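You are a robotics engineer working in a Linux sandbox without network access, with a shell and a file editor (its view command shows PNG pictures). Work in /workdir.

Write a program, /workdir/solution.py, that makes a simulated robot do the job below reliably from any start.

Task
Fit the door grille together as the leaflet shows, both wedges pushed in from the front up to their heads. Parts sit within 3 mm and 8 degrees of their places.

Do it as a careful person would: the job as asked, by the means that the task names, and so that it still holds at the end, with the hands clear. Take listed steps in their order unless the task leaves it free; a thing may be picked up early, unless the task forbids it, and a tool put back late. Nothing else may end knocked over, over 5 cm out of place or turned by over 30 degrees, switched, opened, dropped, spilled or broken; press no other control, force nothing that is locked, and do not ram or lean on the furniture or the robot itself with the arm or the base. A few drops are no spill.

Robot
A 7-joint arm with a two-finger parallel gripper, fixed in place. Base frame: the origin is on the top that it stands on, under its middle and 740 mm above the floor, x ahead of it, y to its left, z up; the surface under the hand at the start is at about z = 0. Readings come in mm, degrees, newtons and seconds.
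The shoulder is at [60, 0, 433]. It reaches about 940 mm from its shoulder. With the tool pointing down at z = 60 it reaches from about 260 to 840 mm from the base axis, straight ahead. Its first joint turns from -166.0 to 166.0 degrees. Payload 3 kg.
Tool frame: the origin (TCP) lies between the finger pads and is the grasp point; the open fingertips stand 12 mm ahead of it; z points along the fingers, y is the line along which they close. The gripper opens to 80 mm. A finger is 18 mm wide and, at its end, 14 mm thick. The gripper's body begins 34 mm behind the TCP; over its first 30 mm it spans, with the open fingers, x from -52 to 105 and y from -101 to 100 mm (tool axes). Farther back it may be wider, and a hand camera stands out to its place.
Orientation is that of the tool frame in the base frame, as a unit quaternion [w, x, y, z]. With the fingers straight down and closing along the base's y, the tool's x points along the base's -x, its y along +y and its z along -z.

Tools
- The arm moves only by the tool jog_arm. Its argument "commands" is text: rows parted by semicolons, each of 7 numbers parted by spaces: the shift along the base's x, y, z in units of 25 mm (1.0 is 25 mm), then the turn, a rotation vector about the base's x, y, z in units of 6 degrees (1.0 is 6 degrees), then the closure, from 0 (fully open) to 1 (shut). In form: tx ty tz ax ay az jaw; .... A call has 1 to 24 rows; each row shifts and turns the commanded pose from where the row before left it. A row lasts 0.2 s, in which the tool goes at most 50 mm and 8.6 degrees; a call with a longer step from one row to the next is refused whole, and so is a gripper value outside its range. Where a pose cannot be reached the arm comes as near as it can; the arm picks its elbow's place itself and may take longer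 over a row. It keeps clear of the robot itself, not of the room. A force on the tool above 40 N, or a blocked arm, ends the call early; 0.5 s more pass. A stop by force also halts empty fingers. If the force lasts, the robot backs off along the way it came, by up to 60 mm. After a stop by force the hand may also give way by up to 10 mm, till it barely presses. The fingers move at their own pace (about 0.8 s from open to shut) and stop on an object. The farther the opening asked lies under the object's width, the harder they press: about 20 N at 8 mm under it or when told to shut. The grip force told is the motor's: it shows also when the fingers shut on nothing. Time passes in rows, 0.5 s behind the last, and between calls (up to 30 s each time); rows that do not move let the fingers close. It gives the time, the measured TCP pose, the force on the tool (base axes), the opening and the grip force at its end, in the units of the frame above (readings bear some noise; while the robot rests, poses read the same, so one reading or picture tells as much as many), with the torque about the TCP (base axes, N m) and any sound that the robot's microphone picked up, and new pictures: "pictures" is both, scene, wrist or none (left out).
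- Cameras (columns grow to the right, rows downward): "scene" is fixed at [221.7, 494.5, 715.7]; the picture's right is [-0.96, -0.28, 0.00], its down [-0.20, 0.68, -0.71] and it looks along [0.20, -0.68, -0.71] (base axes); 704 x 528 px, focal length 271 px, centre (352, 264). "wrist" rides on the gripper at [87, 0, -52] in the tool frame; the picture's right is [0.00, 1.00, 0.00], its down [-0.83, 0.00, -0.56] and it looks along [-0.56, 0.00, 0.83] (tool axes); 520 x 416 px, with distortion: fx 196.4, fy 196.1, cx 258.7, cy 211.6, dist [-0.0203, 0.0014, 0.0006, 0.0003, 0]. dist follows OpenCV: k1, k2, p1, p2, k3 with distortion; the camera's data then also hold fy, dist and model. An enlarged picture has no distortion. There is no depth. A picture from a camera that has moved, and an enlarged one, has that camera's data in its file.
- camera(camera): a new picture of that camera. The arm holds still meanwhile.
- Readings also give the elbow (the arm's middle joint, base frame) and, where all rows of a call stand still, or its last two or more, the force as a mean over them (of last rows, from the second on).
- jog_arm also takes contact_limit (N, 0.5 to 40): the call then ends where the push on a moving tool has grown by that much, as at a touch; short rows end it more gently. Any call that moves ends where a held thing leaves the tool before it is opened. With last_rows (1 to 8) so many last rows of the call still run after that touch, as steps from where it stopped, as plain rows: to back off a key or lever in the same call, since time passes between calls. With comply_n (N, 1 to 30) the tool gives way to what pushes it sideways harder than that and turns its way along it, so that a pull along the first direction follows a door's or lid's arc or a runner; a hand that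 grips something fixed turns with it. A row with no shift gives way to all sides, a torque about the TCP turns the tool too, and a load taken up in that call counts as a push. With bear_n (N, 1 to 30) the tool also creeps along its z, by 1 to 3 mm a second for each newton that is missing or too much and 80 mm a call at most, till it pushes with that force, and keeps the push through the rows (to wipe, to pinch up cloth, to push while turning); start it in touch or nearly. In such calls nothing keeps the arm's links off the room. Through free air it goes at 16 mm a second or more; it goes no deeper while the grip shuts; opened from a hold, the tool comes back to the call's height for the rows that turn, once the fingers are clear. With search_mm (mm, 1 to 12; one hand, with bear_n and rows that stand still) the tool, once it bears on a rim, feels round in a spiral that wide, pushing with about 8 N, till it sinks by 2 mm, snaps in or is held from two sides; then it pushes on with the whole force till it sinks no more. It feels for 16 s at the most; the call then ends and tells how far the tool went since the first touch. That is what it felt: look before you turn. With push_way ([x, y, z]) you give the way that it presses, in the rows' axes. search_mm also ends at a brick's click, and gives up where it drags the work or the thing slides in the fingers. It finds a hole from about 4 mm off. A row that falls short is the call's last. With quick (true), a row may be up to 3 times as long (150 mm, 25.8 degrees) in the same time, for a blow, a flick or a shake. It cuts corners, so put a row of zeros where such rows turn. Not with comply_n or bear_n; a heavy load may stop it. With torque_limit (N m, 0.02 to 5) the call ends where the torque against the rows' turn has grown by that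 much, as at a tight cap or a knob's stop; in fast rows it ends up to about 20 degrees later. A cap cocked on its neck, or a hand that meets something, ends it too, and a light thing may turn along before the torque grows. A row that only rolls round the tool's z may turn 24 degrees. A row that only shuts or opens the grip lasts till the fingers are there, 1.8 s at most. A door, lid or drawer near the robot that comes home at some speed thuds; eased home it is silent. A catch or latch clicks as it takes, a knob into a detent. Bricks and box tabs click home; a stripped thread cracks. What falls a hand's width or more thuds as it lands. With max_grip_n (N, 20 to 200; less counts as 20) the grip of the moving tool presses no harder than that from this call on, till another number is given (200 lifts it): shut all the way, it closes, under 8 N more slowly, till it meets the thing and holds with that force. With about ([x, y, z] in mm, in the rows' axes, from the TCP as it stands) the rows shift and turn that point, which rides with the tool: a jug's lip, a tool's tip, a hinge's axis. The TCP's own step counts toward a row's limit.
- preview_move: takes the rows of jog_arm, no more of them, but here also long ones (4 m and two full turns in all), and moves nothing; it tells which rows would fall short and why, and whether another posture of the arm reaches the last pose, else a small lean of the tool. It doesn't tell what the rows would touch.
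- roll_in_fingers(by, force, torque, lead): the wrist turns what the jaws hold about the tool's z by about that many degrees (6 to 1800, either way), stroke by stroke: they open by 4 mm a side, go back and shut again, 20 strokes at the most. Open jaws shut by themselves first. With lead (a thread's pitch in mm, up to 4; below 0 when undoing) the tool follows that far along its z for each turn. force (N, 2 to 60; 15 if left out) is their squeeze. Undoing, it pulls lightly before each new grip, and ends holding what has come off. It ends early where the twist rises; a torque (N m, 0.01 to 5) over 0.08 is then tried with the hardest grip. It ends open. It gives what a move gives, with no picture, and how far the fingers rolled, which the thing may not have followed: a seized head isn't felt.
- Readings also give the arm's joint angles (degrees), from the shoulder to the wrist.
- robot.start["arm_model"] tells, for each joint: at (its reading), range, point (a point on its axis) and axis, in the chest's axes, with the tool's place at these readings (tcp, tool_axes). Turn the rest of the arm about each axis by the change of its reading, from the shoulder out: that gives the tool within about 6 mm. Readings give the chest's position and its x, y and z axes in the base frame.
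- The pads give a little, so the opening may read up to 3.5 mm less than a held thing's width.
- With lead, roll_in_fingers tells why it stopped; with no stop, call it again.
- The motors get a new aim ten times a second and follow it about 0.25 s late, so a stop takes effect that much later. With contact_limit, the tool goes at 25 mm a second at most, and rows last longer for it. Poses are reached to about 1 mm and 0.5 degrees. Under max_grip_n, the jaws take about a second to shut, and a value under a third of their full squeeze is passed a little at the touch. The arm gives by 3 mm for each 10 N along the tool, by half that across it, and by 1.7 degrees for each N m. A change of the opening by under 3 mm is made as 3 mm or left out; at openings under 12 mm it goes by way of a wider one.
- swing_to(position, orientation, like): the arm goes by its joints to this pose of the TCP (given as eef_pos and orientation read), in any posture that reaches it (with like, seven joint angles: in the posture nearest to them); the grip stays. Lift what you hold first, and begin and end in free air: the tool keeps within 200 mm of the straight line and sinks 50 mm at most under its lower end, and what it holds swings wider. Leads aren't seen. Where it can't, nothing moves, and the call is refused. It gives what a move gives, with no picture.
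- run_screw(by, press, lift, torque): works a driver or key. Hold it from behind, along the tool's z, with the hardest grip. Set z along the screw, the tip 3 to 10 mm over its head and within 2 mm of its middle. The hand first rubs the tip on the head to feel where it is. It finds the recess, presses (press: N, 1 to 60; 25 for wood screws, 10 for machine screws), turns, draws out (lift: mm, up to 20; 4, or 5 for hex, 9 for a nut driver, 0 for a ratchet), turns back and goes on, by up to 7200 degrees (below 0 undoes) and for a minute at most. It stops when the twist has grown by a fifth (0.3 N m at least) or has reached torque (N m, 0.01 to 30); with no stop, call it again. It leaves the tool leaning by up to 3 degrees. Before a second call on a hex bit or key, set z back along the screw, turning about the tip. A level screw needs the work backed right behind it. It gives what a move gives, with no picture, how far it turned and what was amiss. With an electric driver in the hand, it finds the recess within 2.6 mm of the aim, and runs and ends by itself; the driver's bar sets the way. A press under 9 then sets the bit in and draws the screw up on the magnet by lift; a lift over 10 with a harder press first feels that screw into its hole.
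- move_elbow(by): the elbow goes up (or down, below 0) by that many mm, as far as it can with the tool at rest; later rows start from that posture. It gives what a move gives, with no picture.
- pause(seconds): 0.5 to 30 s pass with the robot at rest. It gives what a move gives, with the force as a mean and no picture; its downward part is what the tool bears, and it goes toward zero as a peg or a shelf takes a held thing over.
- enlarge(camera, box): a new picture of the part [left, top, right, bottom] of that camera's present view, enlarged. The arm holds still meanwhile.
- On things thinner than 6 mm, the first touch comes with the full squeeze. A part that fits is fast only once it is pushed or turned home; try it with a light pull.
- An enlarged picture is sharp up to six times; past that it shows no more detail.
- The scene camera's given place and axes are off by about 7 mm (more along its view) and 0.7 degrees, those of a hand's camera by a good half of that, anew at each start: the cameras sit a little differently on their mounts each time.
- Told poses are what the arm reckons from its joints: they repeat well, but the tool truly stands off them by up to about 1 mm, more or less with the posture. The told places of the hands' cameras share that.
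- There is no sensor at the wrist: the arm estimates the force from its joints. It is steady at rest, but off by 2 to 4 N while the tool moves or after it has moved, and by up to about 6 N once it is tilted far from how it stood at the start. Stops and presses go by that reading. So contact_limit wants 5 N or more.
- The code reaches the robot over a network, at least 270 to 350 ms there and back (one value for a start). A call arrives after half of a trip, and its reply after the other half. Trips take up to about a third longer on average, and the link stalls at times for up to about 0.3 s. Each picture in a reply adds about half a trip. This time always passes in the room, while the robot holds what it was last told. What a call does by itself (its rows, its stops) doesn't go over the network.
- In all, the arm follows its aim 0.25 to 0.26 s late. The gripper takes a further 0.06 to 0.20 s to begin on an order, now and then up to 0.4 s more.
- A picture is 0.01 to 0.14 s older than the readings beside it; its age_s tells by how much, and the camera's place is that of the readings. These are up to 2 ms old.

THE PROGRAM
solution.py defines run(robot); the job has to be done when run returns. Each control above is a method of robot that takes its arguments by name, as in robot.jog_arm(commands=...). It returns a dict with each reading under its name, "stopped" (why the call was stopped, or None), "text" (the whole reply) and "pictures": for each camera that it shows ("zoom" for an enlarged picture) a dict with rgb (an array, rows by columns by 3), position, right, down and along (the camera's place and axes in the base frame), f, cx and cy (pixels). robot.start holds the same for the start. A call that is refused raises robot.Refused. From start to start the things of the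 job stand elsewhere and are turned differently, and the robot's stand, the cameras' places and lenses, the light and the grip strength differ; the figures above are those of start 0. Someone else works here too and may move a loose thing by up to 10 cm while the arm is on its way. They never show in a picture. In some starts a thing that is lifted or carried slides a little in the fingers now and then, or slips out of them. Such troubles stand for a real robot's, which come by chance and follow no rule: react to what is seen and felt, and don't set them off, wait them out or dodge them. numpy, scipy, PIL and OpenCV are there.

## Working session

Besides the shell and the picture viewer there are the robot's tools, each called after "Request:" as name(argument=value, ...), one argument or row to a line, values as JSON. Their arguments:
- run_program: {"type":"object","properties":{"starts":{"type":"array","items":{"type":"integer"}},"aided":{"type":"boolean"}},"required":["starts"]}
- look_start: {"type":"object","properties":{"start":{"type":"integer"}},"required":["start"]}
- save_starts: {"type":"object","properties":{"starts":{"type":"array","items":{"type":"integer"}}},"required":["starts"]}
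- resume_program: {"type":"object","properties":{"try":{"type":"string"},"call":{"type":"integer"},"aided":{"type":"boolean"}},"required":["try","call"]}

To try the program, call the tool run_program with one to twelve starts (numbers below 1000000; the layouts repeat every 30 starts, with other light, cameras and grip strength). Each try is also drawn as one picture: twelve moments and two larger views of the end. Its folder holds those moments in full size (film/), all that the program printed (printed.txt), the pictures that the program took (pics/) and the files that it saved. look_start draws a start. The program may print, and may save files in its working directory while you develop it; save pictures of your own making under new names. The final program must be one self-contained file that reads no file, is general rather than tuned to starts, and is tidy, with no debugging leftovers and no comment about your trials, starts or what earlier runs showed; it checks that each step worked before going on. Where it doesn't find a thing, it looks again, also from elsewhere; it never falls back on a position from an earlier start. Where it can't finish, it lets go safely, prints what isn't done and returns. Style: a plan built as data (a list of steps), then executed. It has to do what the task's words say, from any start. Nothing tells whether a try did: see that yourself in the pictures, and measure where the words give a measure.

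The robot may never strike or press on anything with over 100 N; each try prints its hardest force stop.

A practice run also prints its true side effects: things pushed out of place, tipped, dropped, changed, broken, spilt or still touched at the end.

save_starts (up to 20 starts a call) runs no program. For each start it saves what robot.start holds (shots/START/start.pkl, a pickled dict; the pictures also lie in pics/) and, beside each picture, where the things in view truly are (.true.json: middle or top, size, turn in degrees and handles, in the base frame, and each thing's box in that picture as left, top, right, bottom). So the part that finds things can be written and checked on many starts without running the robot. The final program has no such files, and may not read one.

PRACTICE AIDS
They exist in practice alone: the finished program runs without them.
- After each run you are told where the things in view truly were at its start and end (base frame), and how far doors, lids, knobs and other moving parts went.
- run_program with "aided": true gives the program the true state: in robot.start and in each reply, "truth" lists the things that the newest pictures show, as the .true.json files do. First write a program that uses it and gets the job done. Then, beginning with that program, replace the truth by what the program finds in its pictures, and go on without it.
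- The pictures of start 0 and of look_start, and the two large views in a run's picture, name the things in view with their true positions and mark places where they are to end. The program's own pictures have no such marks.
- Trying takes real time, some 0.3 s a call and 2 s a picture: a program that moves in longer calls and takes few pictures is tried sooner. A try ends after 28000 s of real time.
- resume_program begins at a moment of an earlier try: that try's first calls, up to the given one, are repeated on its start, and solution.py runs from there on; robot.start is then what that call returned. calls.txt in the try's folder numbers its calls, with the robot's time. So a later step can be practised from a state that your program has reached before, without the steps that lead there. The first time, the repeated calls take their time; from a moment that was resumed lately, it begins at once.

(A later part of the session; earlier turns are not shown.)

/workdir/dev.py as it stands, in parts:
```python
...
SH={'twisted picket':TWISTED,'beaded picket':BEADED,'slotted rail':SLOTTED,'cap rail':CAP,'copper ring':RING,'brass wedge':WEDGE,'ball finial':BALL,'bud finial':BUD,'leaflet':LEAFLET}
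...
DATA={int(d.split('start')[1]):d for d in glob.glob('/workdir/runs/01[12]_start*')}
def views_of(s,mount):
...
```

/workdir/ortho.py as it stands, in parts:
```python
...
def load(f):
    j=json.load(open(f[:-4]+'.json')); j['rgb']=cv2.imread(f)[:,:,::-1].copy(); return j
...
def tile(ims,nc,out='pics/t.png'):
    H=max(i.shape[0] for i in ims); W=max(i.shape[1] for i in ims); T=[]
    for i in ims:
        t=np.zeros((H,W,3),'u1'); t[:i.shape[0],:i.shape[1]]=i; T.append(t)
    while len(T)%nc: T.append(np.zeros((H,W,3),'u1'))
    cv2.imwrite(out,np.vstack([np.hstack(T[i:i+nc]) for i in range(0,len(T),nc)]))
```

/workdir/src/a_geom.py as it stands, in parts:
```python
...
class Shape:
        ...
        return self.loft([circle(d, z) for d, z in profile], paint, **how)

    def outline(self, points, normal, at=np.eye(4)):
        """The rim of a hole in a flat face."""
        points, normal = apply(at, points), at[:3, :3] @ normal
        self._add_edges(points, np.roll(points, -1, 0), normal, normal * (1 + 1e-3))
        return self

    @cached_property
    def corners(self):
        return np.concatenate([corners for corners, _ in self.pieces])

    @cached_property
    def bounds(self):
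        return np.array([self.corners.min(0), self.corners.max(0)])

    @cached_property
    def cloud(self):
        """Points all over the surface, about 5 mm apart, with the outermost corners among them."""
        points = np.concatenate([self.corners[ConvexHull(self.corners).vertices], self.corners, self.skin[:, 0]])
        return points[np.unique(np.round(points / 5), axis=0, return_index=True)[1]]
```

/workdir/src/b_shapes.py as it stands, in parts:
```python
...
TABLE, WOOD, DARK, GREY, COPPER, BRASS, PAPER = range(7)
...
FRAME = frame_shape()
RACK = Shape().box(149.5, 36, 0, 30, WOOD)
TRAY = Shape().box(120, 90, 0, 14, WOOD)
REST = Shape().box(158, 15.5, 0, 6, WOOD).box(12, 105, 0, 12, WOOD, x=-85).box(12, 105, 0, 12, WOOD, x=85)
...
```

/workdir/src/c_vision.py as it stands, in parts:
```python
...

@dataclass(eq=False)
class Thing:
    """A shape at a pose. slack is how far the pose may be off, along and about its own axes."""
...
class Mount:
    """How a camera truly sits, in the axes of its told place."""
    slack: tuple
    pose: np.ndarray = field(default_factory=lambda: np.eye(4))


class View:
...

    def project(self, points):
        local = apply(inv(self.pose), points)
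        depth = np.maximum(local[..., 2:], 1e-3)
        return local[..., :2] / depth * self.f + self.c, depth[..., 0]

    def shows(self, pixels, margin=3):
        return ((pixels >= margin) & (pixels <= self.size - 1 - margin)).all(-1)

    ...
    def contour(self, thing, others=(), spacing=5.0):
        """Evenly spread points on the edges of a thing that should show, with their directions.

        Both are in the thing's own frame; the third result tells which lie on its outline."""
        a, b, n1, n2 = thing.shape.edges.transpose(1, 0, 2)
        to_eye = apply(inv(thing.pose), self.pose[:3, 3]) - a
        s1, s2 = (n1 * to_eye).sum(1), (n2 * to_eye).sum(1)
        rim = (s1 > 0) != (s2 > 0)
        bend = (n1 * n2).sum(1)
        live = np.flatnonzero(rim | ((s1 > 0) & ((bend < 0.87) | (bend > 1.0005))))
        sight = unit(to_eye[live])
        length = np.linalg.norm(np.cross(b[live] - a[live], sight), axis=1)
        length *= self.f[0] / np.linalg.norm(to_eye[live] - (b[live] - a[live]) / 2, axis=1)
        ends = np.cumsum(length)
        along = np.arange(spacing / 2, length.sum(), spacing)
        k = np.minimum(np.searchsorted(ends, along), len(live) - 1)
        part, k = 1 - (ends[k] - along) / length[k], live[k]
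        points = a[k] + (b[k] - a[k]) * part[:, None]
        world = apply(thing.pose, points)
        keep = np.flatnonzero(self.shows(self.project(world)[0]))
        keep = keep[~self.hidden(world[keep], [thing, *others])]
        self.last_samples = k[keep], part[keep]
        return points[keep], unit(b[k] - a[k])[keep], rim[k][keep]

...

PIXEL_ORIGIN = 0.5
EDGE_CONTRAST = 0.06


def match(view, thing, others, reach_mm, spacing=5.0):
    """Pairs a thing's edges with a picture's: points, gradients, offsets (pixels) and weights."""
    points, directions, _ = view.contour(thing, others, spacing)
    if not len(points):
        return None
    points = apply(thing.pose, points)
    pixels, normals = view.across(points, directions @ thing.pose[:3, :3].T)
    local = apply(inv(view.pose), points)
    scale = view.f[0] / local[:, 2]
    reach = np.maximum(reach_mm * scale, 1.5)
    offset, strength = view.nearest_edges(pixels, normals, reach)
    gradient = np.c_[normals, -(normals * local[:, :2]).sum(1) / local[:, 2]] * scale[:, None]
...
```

```bash
cd /workdir && cat dev.py exp2.py col.py ortho.py tile.py; ls runs | head -80
```

```text
import json,glob,sys,pickle,time,os
for _f in sorted(glob.glob('/workdir/src/*.py')): exec(compile(open(_f).read(),_f,'exec'))
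from ortho import load,tile,ortho
np.set_printoptions(precision=2,suppress=True,linewidth=180)
def overlay(view,things,gain=1.5,sc=1,spacing=3,others=(),col=(0,255,0)):
    im=np.clip(255*(view.rgb[:,:,::-1]/255.*gain)**0.8,0,255).astype('u1')
    im=cv2.resize(im,None,fx=sc,fy=sc,interpolation=cv2.INTER_CUBIC)
    for t in things:
        P,D,r=view.contour(t,[o for o in (*things,*others) if o is not t],spacing/sc)
        px=(view.project(apply(t.pose,P))[0]+0.5)*sc-0.5
        for p in px: im[int(round(p[1])),int(round(p[0]))]=col
    return im
def label(im,s):
    cv2.putText(im,str(s),(5,18),0,0.55,(0,255,255),1); return im
SH={'twisted picket':TWISTED,'beaded picket':BEADED,'slotted rail':SLOTTED,'cap rail':CAP,'copper ring':RING,'brass wedge':WEDGE,'ball finial':BALL,'bud finial':BUD,'leaflet':LEAFLET}
def truth(s):
    T=json.load(open(f'/workdir/shots/{s%30}/pics/000_scene.true.json'))['things']
    out=[]
    for t in T:
        if t['name'] in SH:
            sh=SH[t['name']]; p=shift(*t['centre'][:2],t['centre'][2]-sh.bounds[1,2]/2)@turn(Z,t['yaw'])
            if t['name']=='slotted rail' and t['tilt']>20: p=shift(*t['centre'])@turn(Z,t['yaw'])@turn(X,-t['tilt'])@shift(z=-4)
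            out.append(Thing(t['name'],sh,p))
    b=[t for t in out if t.name=='beaded picket'][0]; F=shift(z=-8)@b.pose@shift(235,-35)
    return [Thing('frame',FRAME,F),Thing('rack',RACK,F@shift(-290,35)),Thing('tray',TRAY,F@shift(-280,-95)),Thing('rest',REST,F@shift(0,-131))]+out
DATA={int(d.split('start')[1]):d for d in glob.glob('/workdir/runs/01[12]_start*')}
def views_of(s,mount):
    d=DATA[s]; log,F=pickle.load(open(d+'/log.pkl','rb')); out=[]
    for f in sorted(glob.glob(d+'/pics/*.png')):
        if '000_' in f: continue
        v=View(load(f),mount); v.name=os.path.basename(f)[:-4]
        k=min(range(len(log)),key=lambda i:np.abs(log[i][1]-v.told).sum()+1e-6*i)
        v.tool=log[k][0]; v.width=log[k][3]; v.hand=[Thing('hand',hand_shape(v.width),v.tool)]; out.append(v)
    return out

def truth_frame(robot):
    T={}
    for t in robot.start['truth'] if isinstance(robot.start['truth'],list) else robot.start['truth']['things']: T[t['name']]=t
    b=T['beaded picket']; return shift(b['centre'][0],b['centre'][1],0)@turn(Z,b['yaw'])@shift(235,-35)
def run(robot):
    import pickle
    np.set_printoptions(precision=2,suppress=True,linewidth=200)
    arm=Arm(robot); F=truth_frame(robot); log=[]
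    v0=arm.view
    def view(p=None):
        before=arm.pose; v=v0(p); log.append((before,v.told,arm.joints,arm.width)); return v
    arm.view=view
    def go(T):
        q=arm.chain.solve(T)
        if q is None: print('noik'); return False
        try: arm.swing(T,q)
        except robot.Refused as e: print('refused',e); return False
        arm.jog([np.zeros(6)]); return True
    az=lambda p: math.degrees(math.atan2(p[1],p[0]-60))
    a=az(arm.pose[:3,3]); go(shift(60)@turn(Z,a)@shift(380,0,520)@turn(Y,15)@DOWN); arm.view()
    a=az(F[:3,3]); pts=apply(F,FRAME.corners)
    for x,y in ((215,0),(0,-30),(-215,-30)):
        c=apply(F,[x,y,0]); T=arm.facing(c,500,a,34 if x>0 else 25 if x==0 else 12)
        if go(T):
            arm.view()
            if x>=0:
                for b in ([50,20,290,212],[230,20,470,212],[50,150,290,342],[230,150,470,342]): robot.enlarge(camera='wrist',box=b)
            else: robot.enlarge(camera='wrist',box=[130,107,390,315])
    c=apply(F,[0,0,90])
    for yaw,tilt in ((0,0),(80,25),(150,30),(-80,25),(-80,-10)):
        if yaw==170 and yaw_of(F)==0: continue
        T=arm.facing(c,330,a+yaw,tilt); 
        if T[2,3]<320: T=arm.facing(c,400,a+yaw,tilt)
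        if go(T): arm.view(pts)
    go(arm.facing(c,400,a,20))
    for w in (80,20):
        arm.jaws(w); arm.view(apply(arm.pose,[(x,y,z) for x in (-10,10) for y in (-w/2-16,w/2+16) for z in (-15,14)]))
    cam=robot.start['pictures']['scene']['position']; b=az(cam)
    if abs((b-a+180)%360-180)<130 and go(shift(60)@turn(Z,a)@shift(480,0,520)@turn(Y,-60)@DOWN): arm.view()
    pickle.dump((log,F),open('log.pkl','wb'))
from dev import *
res=pickle.load(open('cal1.pkl','rb')); GT={}; rows=[]; ims=[]
LF={16:(-15,-565,151)}
for s in sorted(DATA):
    M=Mount((4,4,4,.5,.5,.5),res[s][0]); vs=views_of(s,M)[:-3]; T=truth(s); D=res[s][1]@inv(T[0].pose)
    for t in T:
        t.pose=D@t.pose
        t.slack=(1,1,0,0,0,1) if t.name!='leaflet' else (2,2,0,0,0,1)
        if t.name=='slotted rail': t.slack=(1,1,1,5,3,1)
    z=[v for v in vs if 'zoom' in v.name]
    fit(T[1:],z,T[:1],reaches=(3,2,1.5,1))
    GT[s]=(M.pose,[(t.name,t.pose) for t in T])
    print(s,[twist(inv(T[0].pose)@t.pose)[[0,1,5]] for t in T[1:4]],[twist(inv(T[0].pose)@t.pose) for t in T if t.name=='slotted rail'])
    for v in vs:
        L=np.log(cv2.GaussianBlur(v.rgb.astype('f4'),(0,0),.8)+10); f=np.dstack([L.mean(2),L[...,0]-L[...,1],L[...,2]-L[...,1]])
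        def samp(P,N):
            px=v.project(P)[0]; ok=v.shows(px)&((unit(v.pose[:3,3]-P)*N).sum(1)>.35); ok[ok]=~v.hidden(P[ok],T+[Thing('s',STAND,np.eye(4))]); q=px[ok].round().astype(int); return f[q[:,1],q[:,0]],ok
        g=np.mgrid[-330:200:15,-200:90:15,0:1].reshape(3,-1).T; tb,_=samp(apply(T[0].pose,g),Z)
        if len(tb)<40: continue
        ref=np.median(tb,0); rows.append((s,v.name,'ref',ref[None])); rows.append((s,v.name,'table',tb-ref))
        for t in T:
            c,ok=samp(apply(t.pose,t.shape.skin[:,0]),t.shape.skin[:,1]@t.pose[:3,:3].T)
            for p in set(t.shape.paint[ok]): rows.append((s,v.name,t.name+str(p),c[t.shape.paint[ok]==p]-ref))
    if s in (0,2,7,11,18,12): ims.append(label(overlay(vs[0],T,sc=1.3),s))
pickle.dump(GT,open('gt.pkl','wb')); pickle.dump(rows,open('col.pkl','wb')); tile(ims,3)
for n in sorted({r[2] for r in rows}):
    a=np.concatenate([r[3] for r in rows if r[2]==n and 'zoom' in r[1]]); m=np.array([np.median(np.concatenate([r[3] for r in rows if r[2]==n and r[0]==s]),0) for s in DATA if any(r[2]==n and r[0]==s for r in rows)])
    print('%-18s'%n,np.percentile(a,10,0),np.median(a,0),np.percentile(a,90,0),'between starts',m.std(0))
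for s in (0,3,16): print(s,np.array([r[3][0] for r in rows if r[2]=='ref' and r[0]==s]).T)
import json,cv2,numpy as np,sys
def load(f):
    j=json.load(open(f[:-4]+'.json')); j['rgb']=cv2.imread(f)[:,:,::-1].copy(); return j
def proj(j,P):
    R=np.array([j['right'],j['down'],j['along']]); q=(P-np.array(j['position']))@R.T
    x,y=q[...,0]/q[...,2],q[...,1]/q[...,2]
    if 'dist' in j:
        k1,k2,p1,p2,k3=j['dist']; r2=x*x+y*y; s=1+k1*r2+k2*r2*r2
        x,y=x*s+2*p1*x*y+p2*(r2+2*x*x),y*s+p1*(r2+2*y*y)+2*p2*x*y
    return j['f']*x+j['cx'],j.get('fy',j['f'])*y+j['cy']
def ortho(f,ax,val,ra,rb,s=6,g=10,gain=1.6):
    j=load(f) if isinstance(f,str) else f
    a=np.arange(ra[0],ra[1],1/s); b=np.arange(rb[1],rb[0],-1/s); A,B=np.meshgrid(a,b); V=np.full_like(A,val)
    P=np.stack({'z':(A,B,V),'y':(A,V,B),'x':(V,A,B)}[ax],-1)
    u,v=proj(j,P); im=cv2.remap(j['rgb'][:,:,::-1].copy(),u.astype('f4'),v.astype('f4'),cv2.INTER_CUBIC)
    im=np.clip(255*(im/255.*gain)**0.8,0,255).astype('u1'); o=im.copy()
    for x in np.arange(np.ceil(ra[0]/g)*g,ra[1],g):
        X=int(round((x-ra[0])*s)); cv2.line(o,(X,0),(X,len(b)),(0,255,0),1); 
    for y in np.arange(np.ceil(rb[0]/g)*g,rb[1],g):
        Y=int(round((rb[1]-y)*s)); cv2.line(o,(0,Y),(len(a),Y),(0,255,0),1)
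    im=cv2.addWeighted(im,0.75,o,0.25,0)
    for x in np.arange(np.ceil(ra[0]/g)*g,ra[1],g): cv2.putText(im,str(int(x)),(int((x-ra[0])*s)+1,10),0,0.38,(0,255,255))
    for y in np.arange(np.ceil(rb[0]/g)*g,rb[1],g): cv2.putText(im,str(int(y)),(1,int((rb[1]-y)*s)-1),0,0.38,(0,255,255))
    return im
def tile(ims,nc,out='pics/t.png'):
    H=max(i.shape[0] for i in ims); W=max(i.shape[1] for i in ims); T=[]
    for i in ims:
        t=np.zeros((H,W,3),'u1'); t[:i.shape[0],:i.shape[1]]=i; T.append(t)
    while len(T)%nc: T.append(np.zeros((H,W,3),'u1'))
    cv2.imwrite(out,np.vstack([np.hstack(T[i:i+nc]) for i in range(0,len(T),nc)]))
import sys,cv2,numpy as np
out=sys.argv[1]; nc=int(sys.argv[2]); fs=sys.argv[3:]
ims=[cv2.imread(f) for f in fs]
H=max(i.shape[0] for i in ims); W=max(i.shape[1] for i in ims)
T=[]
for f,i in zip(fs,ims):
    t=np.zeros((H,W,3),np.uint8); t[:i.shape[0],:i.shape[1]]=i
    cv2.putText(t,f.split('/')[-1][:-4],(5,18),0,0.55,(0,255,255),1); T.append(t)
while len(T)%nc: T.append(np.zeros((H,W,3),np.uint8))
cv2.imwrite(out,np.vstack([np.hstack(T[i:i+nc]) for i in range(0,len(T),nc)]))
002_start0
003_start0
004_start0
005_start0
006_start0
007_start0
008_start0
009_start0
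009_start3
009_start5
009_start8
011_start16
012_start0
012_start11
012_start12
012_start14
012_start15
012_start18
012_start2
012_start3
012_start4
012_start5
012_start7
012_start9
```

View /workdir/start0/pics/000_scene.png

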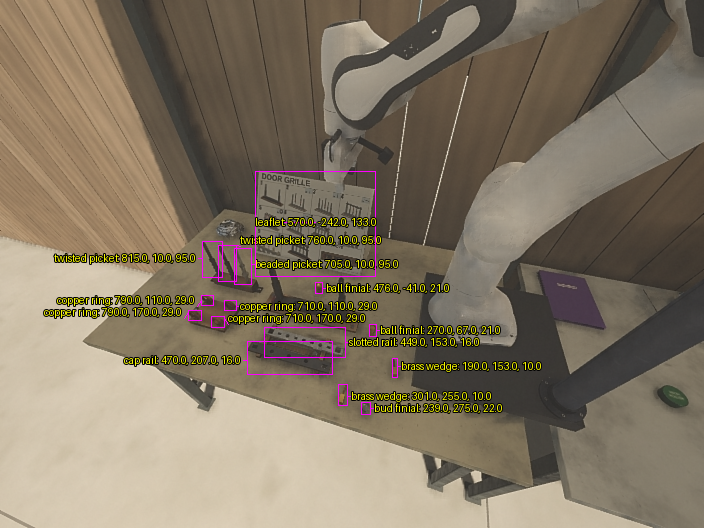

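```bash
cd /workdir && ls runs/012_start0 runs/012_start0/pics | head -70; cat shots/0/pics/000_scene.true.json | head -c 3500; python tile.py pics/t.png 3 runs/012_start{0,2,4,7,11,18}/pics/003*.png
```

```text
runs/012_start0:
calls.txt
film
film.png
log.pkl
pics
printed.txt
solution.py

runs/012_start0/pics:
000_scene.json
000_scene.png
000_wrist.json
000_wrist.png
003_wrist.json
003_wrist.png
007_wrist.json
007_wrist.png
008_zoom.json
008_zoom.png
009_zoom.json
009_zoom.png
010_zoom.json
010_zoom.png
011_zoom.json
011_zoom.png
015_wrist.json
015_wrist.png
016_zoom.json
016_zoom.png
017_zoom.json
017_zoom.png
018_zoom.json
018_zoom.png
019_zoom.json
019_zoom.png
023_wrist.json
023_wrist.png
024_zoom.json
024_zoom.png
028_zoom.json
028_zoom.png
031_zoom.json
031_zoom.png
035_zoom.json
035_zoom.png
039_zoom.json
039_zoom.png
043_zoom.json
043_zoom.png
045_zoom.json
045_zoom.png
049_wrist.json
049_wrist.png
{"time_s": 0.0, "things": [{"name": "twisted picket", "centre": [815.0, 10.0, 95.0], "size": [15.0, 15.0, 174.0], "yaw": 180.0, "tilt": 0, "foot_top_z": [8.0, 182.0], "box": [202, 241, 222, 277]}, {"name": "ball finial", "centre": [476.0, -41.0, 21.0], "size": [22.0, 22.0, 43.0], "yaw": 157.0, "tilt": 0, "foot_top_z": [0.0, 43.0], "box": [315, 282, 322, 293]}, {"name": "beaded picket", "centre": [705.0, 10.0, 95.0], "size": [21.0, 21.0, 174.0], "yaw": -180.0, "tilt": 0, "foot_top_z": [8.0, 182.0], "box": [234, 248, 251, 284]}, {"name": "bud finial", "centre": [239.0, 275.0, 22.0], "size": [19.0, 19.0, 44.0], "yaw": -32.0, "tilt": 0, "foot_top_z": [0.0, 44.0], "box": [361, 402, 370, 414]}, {"name": "twisted picket", "centre": [760.0, 10.0, 95.0], "size": [15.0, 15.0, 174.0], "yaw": 180.0, "tilt": 0, "foot_top_z": [8.0, 182.0], "box": [218, 245, 236, 281]}, {"name": "ball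 finial", "centre": [270.0, 67.0, 21.0], "size": [22.0, 22.0, 43.0], "yaw": 71.0, "tilt": 0, "foot_top_z": [0.0, 43.0], "box": [369, 324, 376, 336]}, {"name": "copper ring", "centre": [790.0, 170.0, 29.0], "size": [37.0, 10.0, 45.0], "yaw": 180.0, "tilt": 0, "foot_top_z": [7.0, 52.0], "box": [188, 310, 201, 320]}, {"name": "copper ring", "centre": [790.0, 110.0, 29.0], "size": [37.0, 10.0, 45.0], "yaw": 180.0, "tilt": 0, "foot_top_z": [7.0, 52.0], "box": [201, 295, 213, 305]}, {"name": "copper ring", "centre": [710.0, 170.0, 29.0], "size": [37.0, 10.0, 45.0], "yaw": 180.0, "tilt": 0, "foot_top_z": [7.0, 52.0], "box": [211, 316, 224, 327]}, {"name": "copper ring", "centre": [710.0, 110.0, 29.0], "size": [37.0, 10.0, 45.0], "yaw": 180.0, "tilt": 0, "foot_top_z": [7.0, 52.0], "box": [224, 300, 236, 310]}, {"name": "slotted rail", "centre": [449.0, 153.0, 16.0], "size": [236.0, 24.0, 8.0], "yaw": 179.0, "tilt": 0, "foot_top_z": [12.0, 20.0], "box": [264, 327, 345, 357]}, {"name": "cap rail", "centre": [470.0, 207.0, 16.0], "size": [236.0, 28.0, 8.0], "yaw": 180.0, "tilt": 0, "foot_top_z": [12.0, 20.0], "box": [247, 341, 332, 374]}, {"name": "brass wedge", "centre": [301.0, 255.0, 10.0], "size": [12.0, 50.0, 19.0], "yaw": 179.0, "tilt": 0, "foot_top_z": [0.0, 19.0], "box": [338, 384, 347, 405]}, {"name": "brass wedge", "centre": [190.0, 153.0, 10.0], "size": [12.0, 50.0, 19.0], "yaw": -168.0, "tilt": 0, "foot_top_z": [0.0, 19.0], "box": [392, 358, 397, 377]}, {"name": "leaflet", "centre": [570.0, -242.0, 133.0], "size": [420.0, 193.0, 265.0], "yaw": 179.0, "tilt": 0, "foot_top_z": [0.0, 265.0], "box": [255, 171, 375, 276]}]}
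```

View /workdir/pics/t.png

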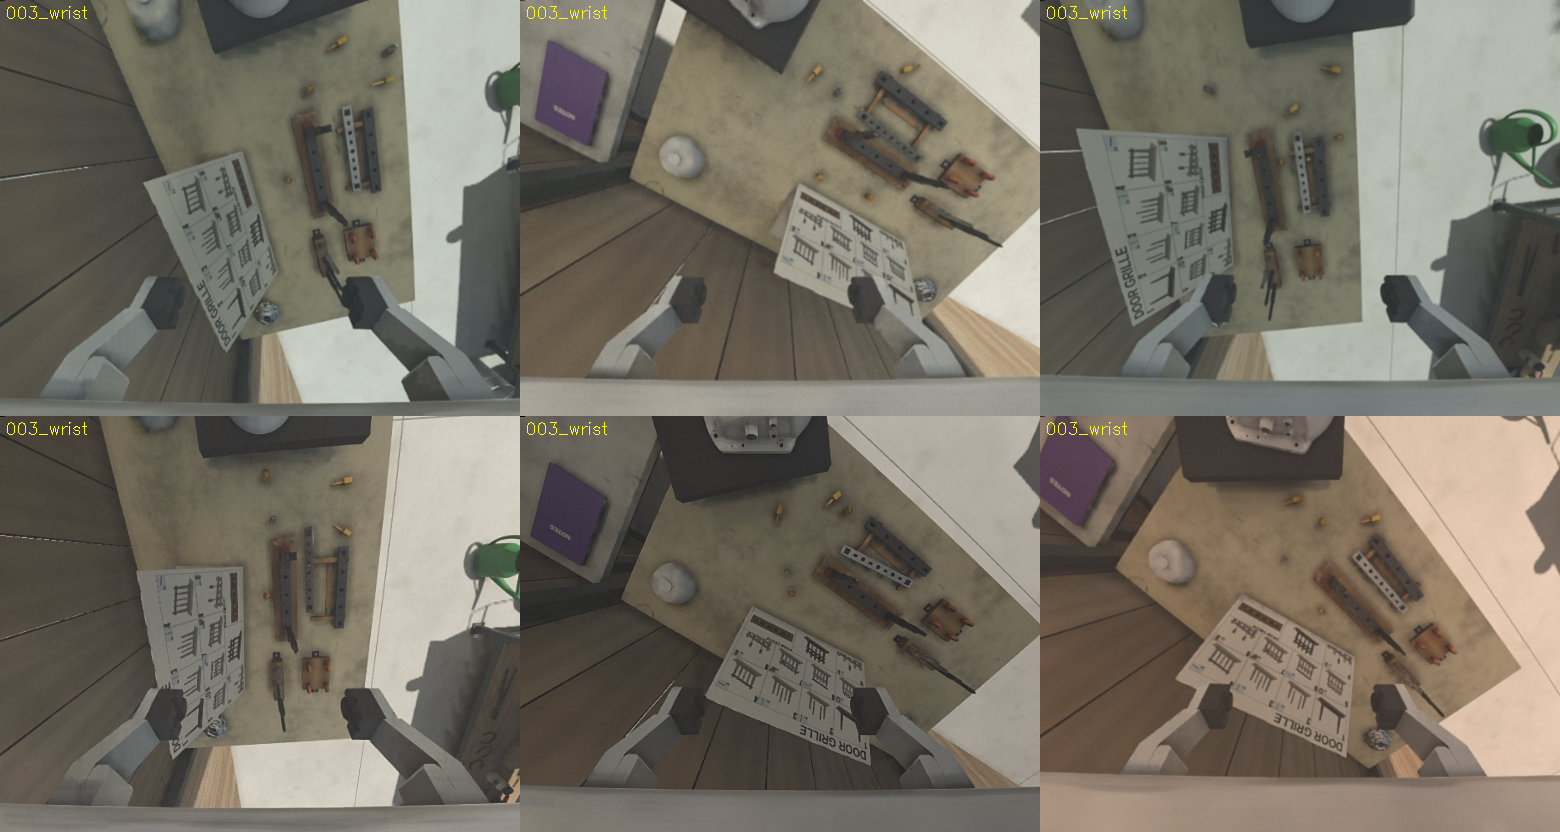

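```bash
cd /workdir && python tile.py pics/t.png 3 runs/012_start7/pics/{008,009,010,011,016,017,018,019,024}*.png
```

```text
(no output)
```

View /workdir/pics/t.png

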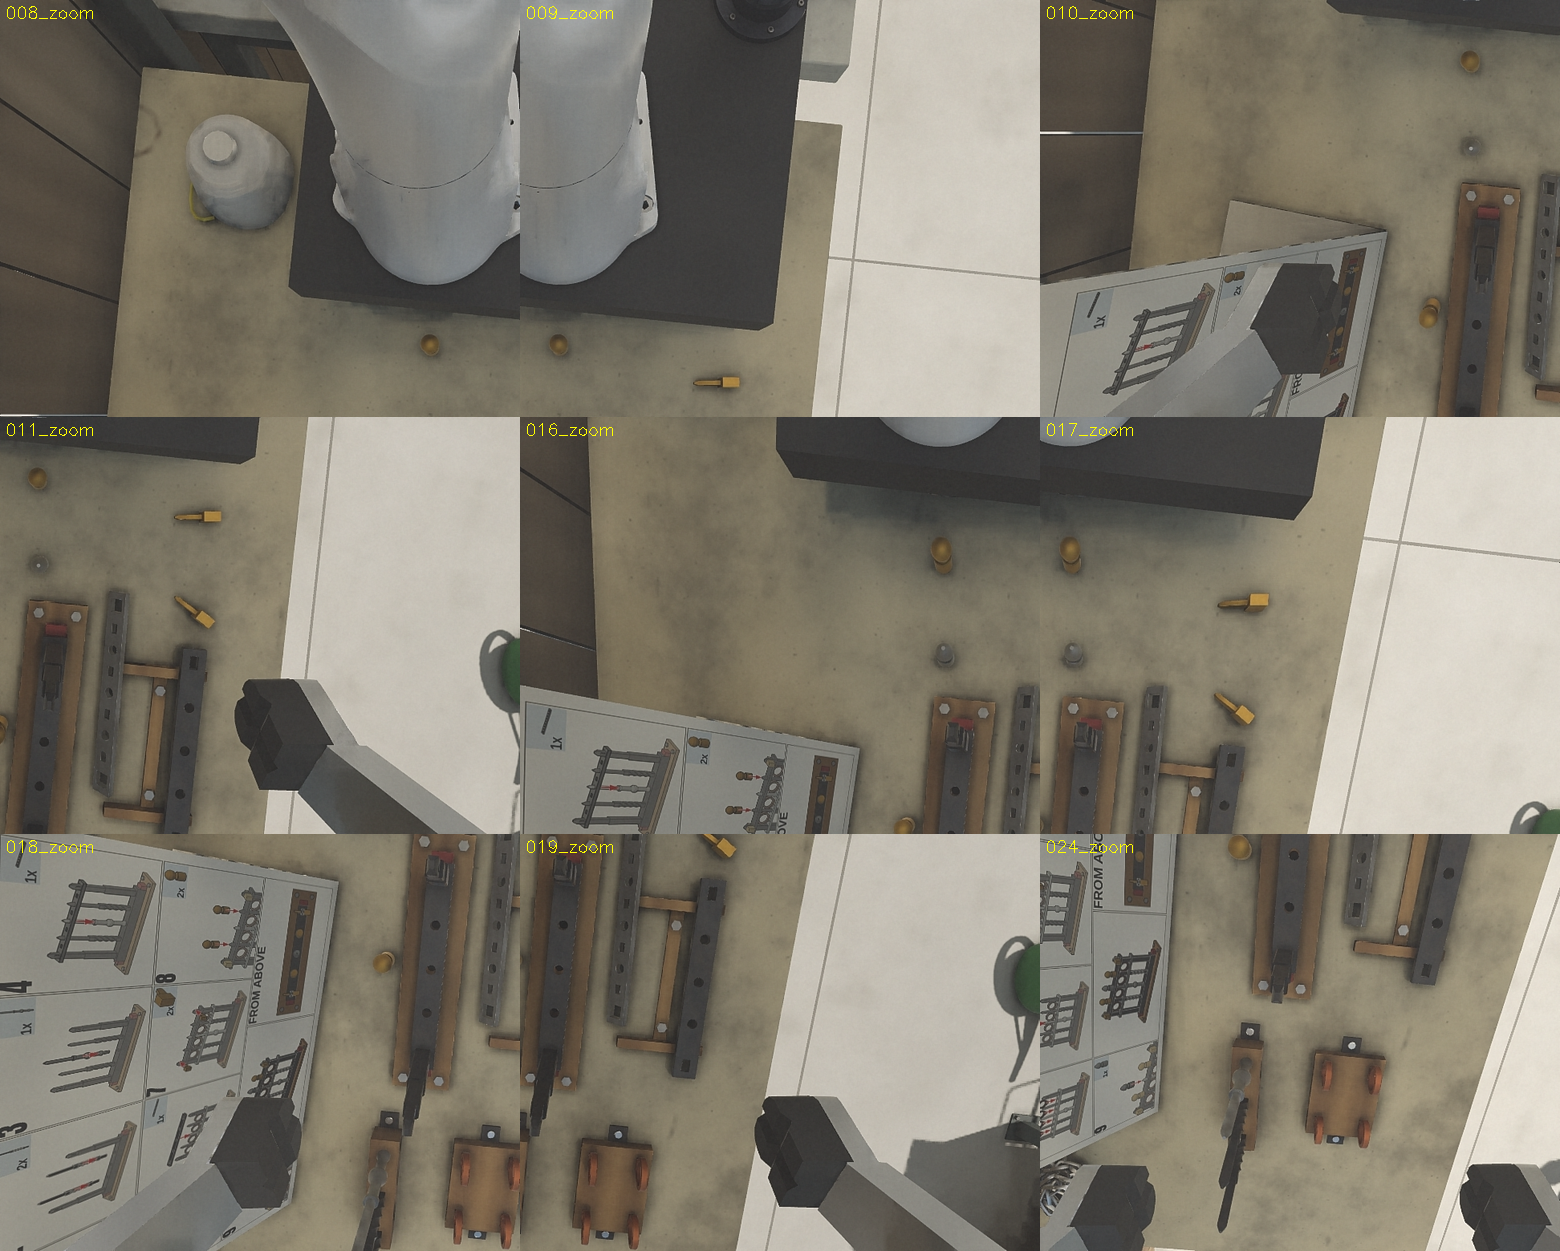

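```bash
cd /workdir && cat > colstat.py <<'EOF'
import pickle,numpy as np
np.set_printoptions(precision=2,suppress=True,linewidth=180)
rows=pickle.load(open('col.pkl','rb'))
for n in sorted({r[2] for r in rows}):
    a=np.concatenate([r[3] for r in rows if r[2]==n and 'zoom' in r[1]])
    print('%-18s'%n,np.percentile(a,5,0),np.median(a,0),np.percentile(a,95,0),'corr',np.corrcoef(a.T)[[0,0,1],[1,2,2]])
EOF
python colstat.py; python tr.py 0 20 2>/dev/null | head -5; cat tr.py
```

```text
ball finial5       [-0.49  0.07 -0.33] [-0.34  0.13 -0.19] [-0.17  0.17 -0.07] corr [ 0.2  -0.58 -0.76]
beaded picket3     [-0.46 -0.03  0.04] [-0.32 -0.01  0.07] [-0.22  0.04  0.11] corr [-0.45  0.03 -0.61]
brass wedge5       [-0.51  0.08 -0.47] [-0.14  0.15 -0.29] [ 0.09  0.18 -0.07] corr [ 0.64 -0.86 -0.87]
bud finial3        [-0.43 -0.05  0.04] [-0.29 -0.03  0.08] [-0.14 -0.01  0.13] corr [-0.09 -0.06 -0.71]
cap rail2          [-0.7  -0.06  0.11] [-0.43 -0.04  0.15] [-0.37 -0.02  0.17] corr [-0.2   0.22 -0.66]
copper ring4       [-0.64  0.14 -0.11] [-0.35  0.28 -0.04] [-0.16  0.36  0.07] corr [ 0.45 -0.78 -0.77]
frame1             [-0.57  0.02 -0.07] [-0.4   0.1  -0.02] [-0.24  0.13  0.08] corr [ 0.41 -0.7  -0.72]
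frame2             [-0.73 -0.06  0.11] [-0.5  -0.04  0.14] [-0.42 -0.01  0.17] corr [-0.31  0.14 -0.61]
frame4             [-0.58  0.12  0.09] [-0.49  0.31  0.12] [-0.41  0.39  0.15] corr [ 0.28 -0.31  0.03]
leaflet6           [-0.52 -0.06  0.02] [ 0.13 -0.04  0.1 ] [0.28 0.06 0.13] corr [-0.45  0.13 -0.72]
rack1              [-0.62  0.03 -0.07] [-0.37  0.1  -0.01] [-0.26  0.14  0.07] corr [ 0.55 -0.75 -0.89]
ref                [ 4.62 -0.01 -0.21] [ 4.8   0.06 -0.16] [ 5.    0.15 -0.12] corr [ 0.05 -0.09 -0.88]
rest1              [-0.51 -0.01 -0.13] [-0.19  0.13 -0.08] [-0.07  0.15  0.1 ] corr [ 0.14 -0.38 -0.92]
slotted rail3      [-0.67 -0.07  0.08] [-0.2  -0.04  0.11] [ 0.15 -0.02  0.15] corr [-0.42  0.16 -0.71]
table              [-0.4  -0.01 -0.02] [0. 0. 0.] [0.12 0.02 0.04] corr [-0.21 -0.63 -0.44]
tray1              [-0.61  0.05 -0.12] [-0.25  0.14 -0.08] [-0.15  0.16  0.06] corr [ 0.73 -0.94 -0.8 ]
twisted picket2    [-0.75 -0.05  0.05] [-0.65 -0.02  0.12] [-0.41  0.03  0.15] corr [ 0.29 -0.6  -0.69]
== 0 [397.9, -101.3, 394.9] [0.001, 0.002, 1.0, 0.0] [-0.0, -0.1, 433.2] cam [221.7 494.5 715.7] [ 0.2    -0.679  -0.7063] 270.7 (528, 704, 3)
    ball finial [476, -41, 21] 157; ball finial [270, 67, 21] 71; beaded picket [705, 10, 95] -180; brass wedge [301, 255, 10] 179; brass wedge [190, 153, 10] -168; bud finial [239, 275, 22] -32; cap rail [470, 207, 16] 180; copper ring [790, 170, 29] 180; copper ring [790, 110, 29] 180; copper ring [710, 170, 29] 180; copper ring [710, 110, 29] 180; leaflet [570, -242, 133] 179; slotted rail [449, 153, 16] 179; twisted picket [815, 10, 95] 180; twisted picket [760, 10, 95] 180
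== 1 [414.4, -252.4, 367.9] [0.0, 0.0, 1.0, -0.001] [0.0, -0.2, 433.0] cam [223.5 494.9 716.2] [ 0.435  -0.6284 -0.6449] 307.2 (528, 704, 3)
    ball finial [235, -68, 21] 138; ball finial [366, -68, 21] -97; beaded picket [705, 10, 95] -180; brass wedge [281, 209, 10] 151; brass wedge [276, 60, 10] 164; bud finial [524, -90, 22] 32; cap rail [470, 207, 16] 180; copper ring [790, 170, 29] 180; copper ring [790, 110, 29] 180; copper ring [710, 170, 29] 180; copper ring [710, 110, 29] 180; leaflet [444, -260, 133] 178; slotted rail [447, 146, 16] 175; twisted picket [815, 10, 95] 180; twisted picket [760, 10, 95] 180
== 2 [276.3, -374.4, 333.9] [0.0, 0.0, 1.0, 0.0] [0.1, 0.2, 433.2] cam [ 53.2 493.4 718.3] [ 0.3889 -0.8132 -0.4329] 324.1 (528, 704, 3)
import json,pickle,sys
for s in range(int(sys.argv[1]),int(sys.argv[2])):
    d=pickle.load(open(f'shots/{s}/start.pkl','rb'))
    t=json.load(open(f'shots/{s}/pics/000_scene.true.json'))['things']
    p=d['pictures']['scene']
    print('==',s,d['eef_pos'],d['orientation'],d['chest position'],'cam',p['position'],p['along'],p['f'],p['rgb'].shape)
    print('   ', '; '.join(f"{x['name']} {[int(v) for v in x['centre']]} {int(x['yaw'])}" for x in sorted(t,key=lambda x:x['name'])))
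```

```bash
cd /workdir && python - <<'EOF'
import re
s=open('src/c_vision.py').read()
s=s.replace("        self.last_samples = k[keep], part[keep]\n","")
s=s.replace('''    """How a camera truly sits, in the axes of its told place."""
    slack: tuple
    pose: np.ndarray = field(default_factory=lambda: np.eye(4))
''','''    """How a camera truly sits, in the axes of its told place, and in what colour it shows the table."""
    slack: tuple
    pose: np.ndarray = field(default_factory=lambda: np.eye(4))
    table_colour: np.ndarray = None
''')
s=s.replace('''    def project(self, points):''','''    @cached_property
    def colours(self):
        """Brightness, redness and blueness of each pixel."""
        red, green, blue = np.log(cv2.GaussianBlur(self.rgb.astype(np.float32), (0, 0), 0.8) + 10).transpose(2, 0, 1)
        return np.dstack([(red + green + blue) / 3, red - green, blue - green])

    @cached_property
    def paints(self):
        """For each paint a picture that tells, from 0 to 1, how well each pixel suits it."""
        colours = self.colours - self.mount.table_colour
        likeness = np.array([np.exp(-0.5 * (((colours - mean) / spread) ** 2).sum(2)) for mean, spread in COLOURS])
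        rivals = np.tensordot(HUES[:, None] != HUES, likeness, 1)
        return (likeness / (likeness + rivals + 0.03)).astype(np.float32)

    def paint_at(self, paint, pixels, outside=0.0):
        u, v = np.moveaxis(pixels.clip(0, self.size - 1).round().astype(int), -1, 0)
        return np.where(self.shows(pixels), self.paints[paint, v, u], outside)

    def project(self, points):''')
s=s.replace('''PIXEL_ORIGIN = 0.5
EDGE_CONTRAST = 0.06


''','')
s=s.replace('''@dataclass(eq=False)
class Thing:''','''PIXEL_ORIGIN = 0.5
EDGE_CONTRAST = 0.06
HUES = np.array([0, 1, 2, 2, 3, 4, 2])      # paints of one hue differ in brightness alone
COLOURS = np.array([                        # mean and spread of each paint's colour, relative to the table's
    [(-0.05, 0.00, 0.005), (0.22, 0.022, 0.030)],
    [(-0.33, 0.11, -0.03), (0.22, 0.040, 0.060)],
    [(-0.53, -0.035, 0.135), (0.20, 0.030, 0.040)],
    [(-0.28, -0.030, 0.100), (0.28, 0.030, 0.038)],
    [(-0.38, 0.29, 0.00), (0.25, 0.080, 0.100)],
    [(-0.25, 0.14, -0.25), (0.28, 0.050, 0.110)],
    [(0.12, -0.04, 0.10), (0.17, 0.030, 0.035)]])


@dataclass(eq=False)
class Thing:''')
open('src/c_vision.py','w').write(s)
EOF
cat > d4.py <<'EOF'
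from dev import *
GT=pickle.load(open('gt.pkl','rb'))
def setup(s):
    M=Mount((4,4,4,.5,.5,.5),GT[s][0]); vs=views_of(s,M); v=vs[0]
    p0=np.array(pickle.load(open(f'shots/{s}/start.pkl','rb'))['eef_pos'])*(1,1,0)
    g=np.mgrid[-200:201:10,-200:201:10,0:1].reshape(3,-1).T+p0; px=v.project(g)[0]; px=px[v.shows(px)].round().astype(int); c=v.colours[px[:,1],px[:,0]]
    # densest colour
    d=(((c[:,None]-c[None,::4])/(.15,.015,.02))**2).sum(2); k=(d<1).sum(0).argmax(); M.table_colour=np.median(c[d[:,k]<4],0)
    sh=dict(SH,frame=FRAME,rack=RACK,tray=TRAY,rest=REST)
    return M,vs,[Thing(n,sh[n],p) for n,p in GT[s][1]]
if __name__=='__main__':
    rows=pickle.load(open('col.pkl','rb'))
    for s in sorted(DATA):
        M,vs,T=setup(s); print(s,M.table_colour,np.median([r[3][0] for r in rows if r[2]=='ref' and r[0]==s],0))
    ims=[]
    for s,k in ((7,0),(18,0),(3,8),(12,9)):
        M,vs,T=setup(s); v=vs[k]; P=v.paints
        ims+=[v.rgb[:,:,::-1],(np.dstack([P[DARK],P[TABLE]*.5,P[WOOD]])*255).astype('u1'),(np.dstack([P[GREY],P[BRASS],P[COPPER]])*255).astype('u1')]
    tile([cv2.resize(i,None,fx=.85,fy=.85) for i in ims],3)
EOF
python d4.py
```

```text
0 [ 4.74  0.01 -0.16] [ 4.72  0.01 -0.16]
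2 [ 4.89  0.06 -0.18] [ 4.83  0.05 -0.16]
3 [ 4.7   0.07 -0.17] [ 4.72  0.07 -0.17]
4 [ 4.7  -0.   -0.14] [ 4.73 -0.   -0.15]
5 [ 5.07  0.02 -0.14] [ 4.97  0.02 -0.14]
7 [ 4.74  0.06 -0.16] [ 4.81  0.06 -0.16]
9 [ 4.98 -0.05 -0.03] [ 4.81 -0.01 -0.12]
11 [ 4.58  0.07 -0.17] [ 4.6   0.07 -0.15]
12 [ 4.77  0.04 -0.17] [ 4.79  0.04 -0.16]
14 [ 5.52  0.04 -0.06] [ 4.98  0.07 -0.17]
15 [ 5.37  0.06 -0.1 ] [ 4.88  0.09 -0.2 ]
16 [ 4.75  0.09 -0.18] [ 4.74  0.09 -0.18]
18 [ 4.79  0.15 -0.22] [ 4.82  0.15 -0.21]
```

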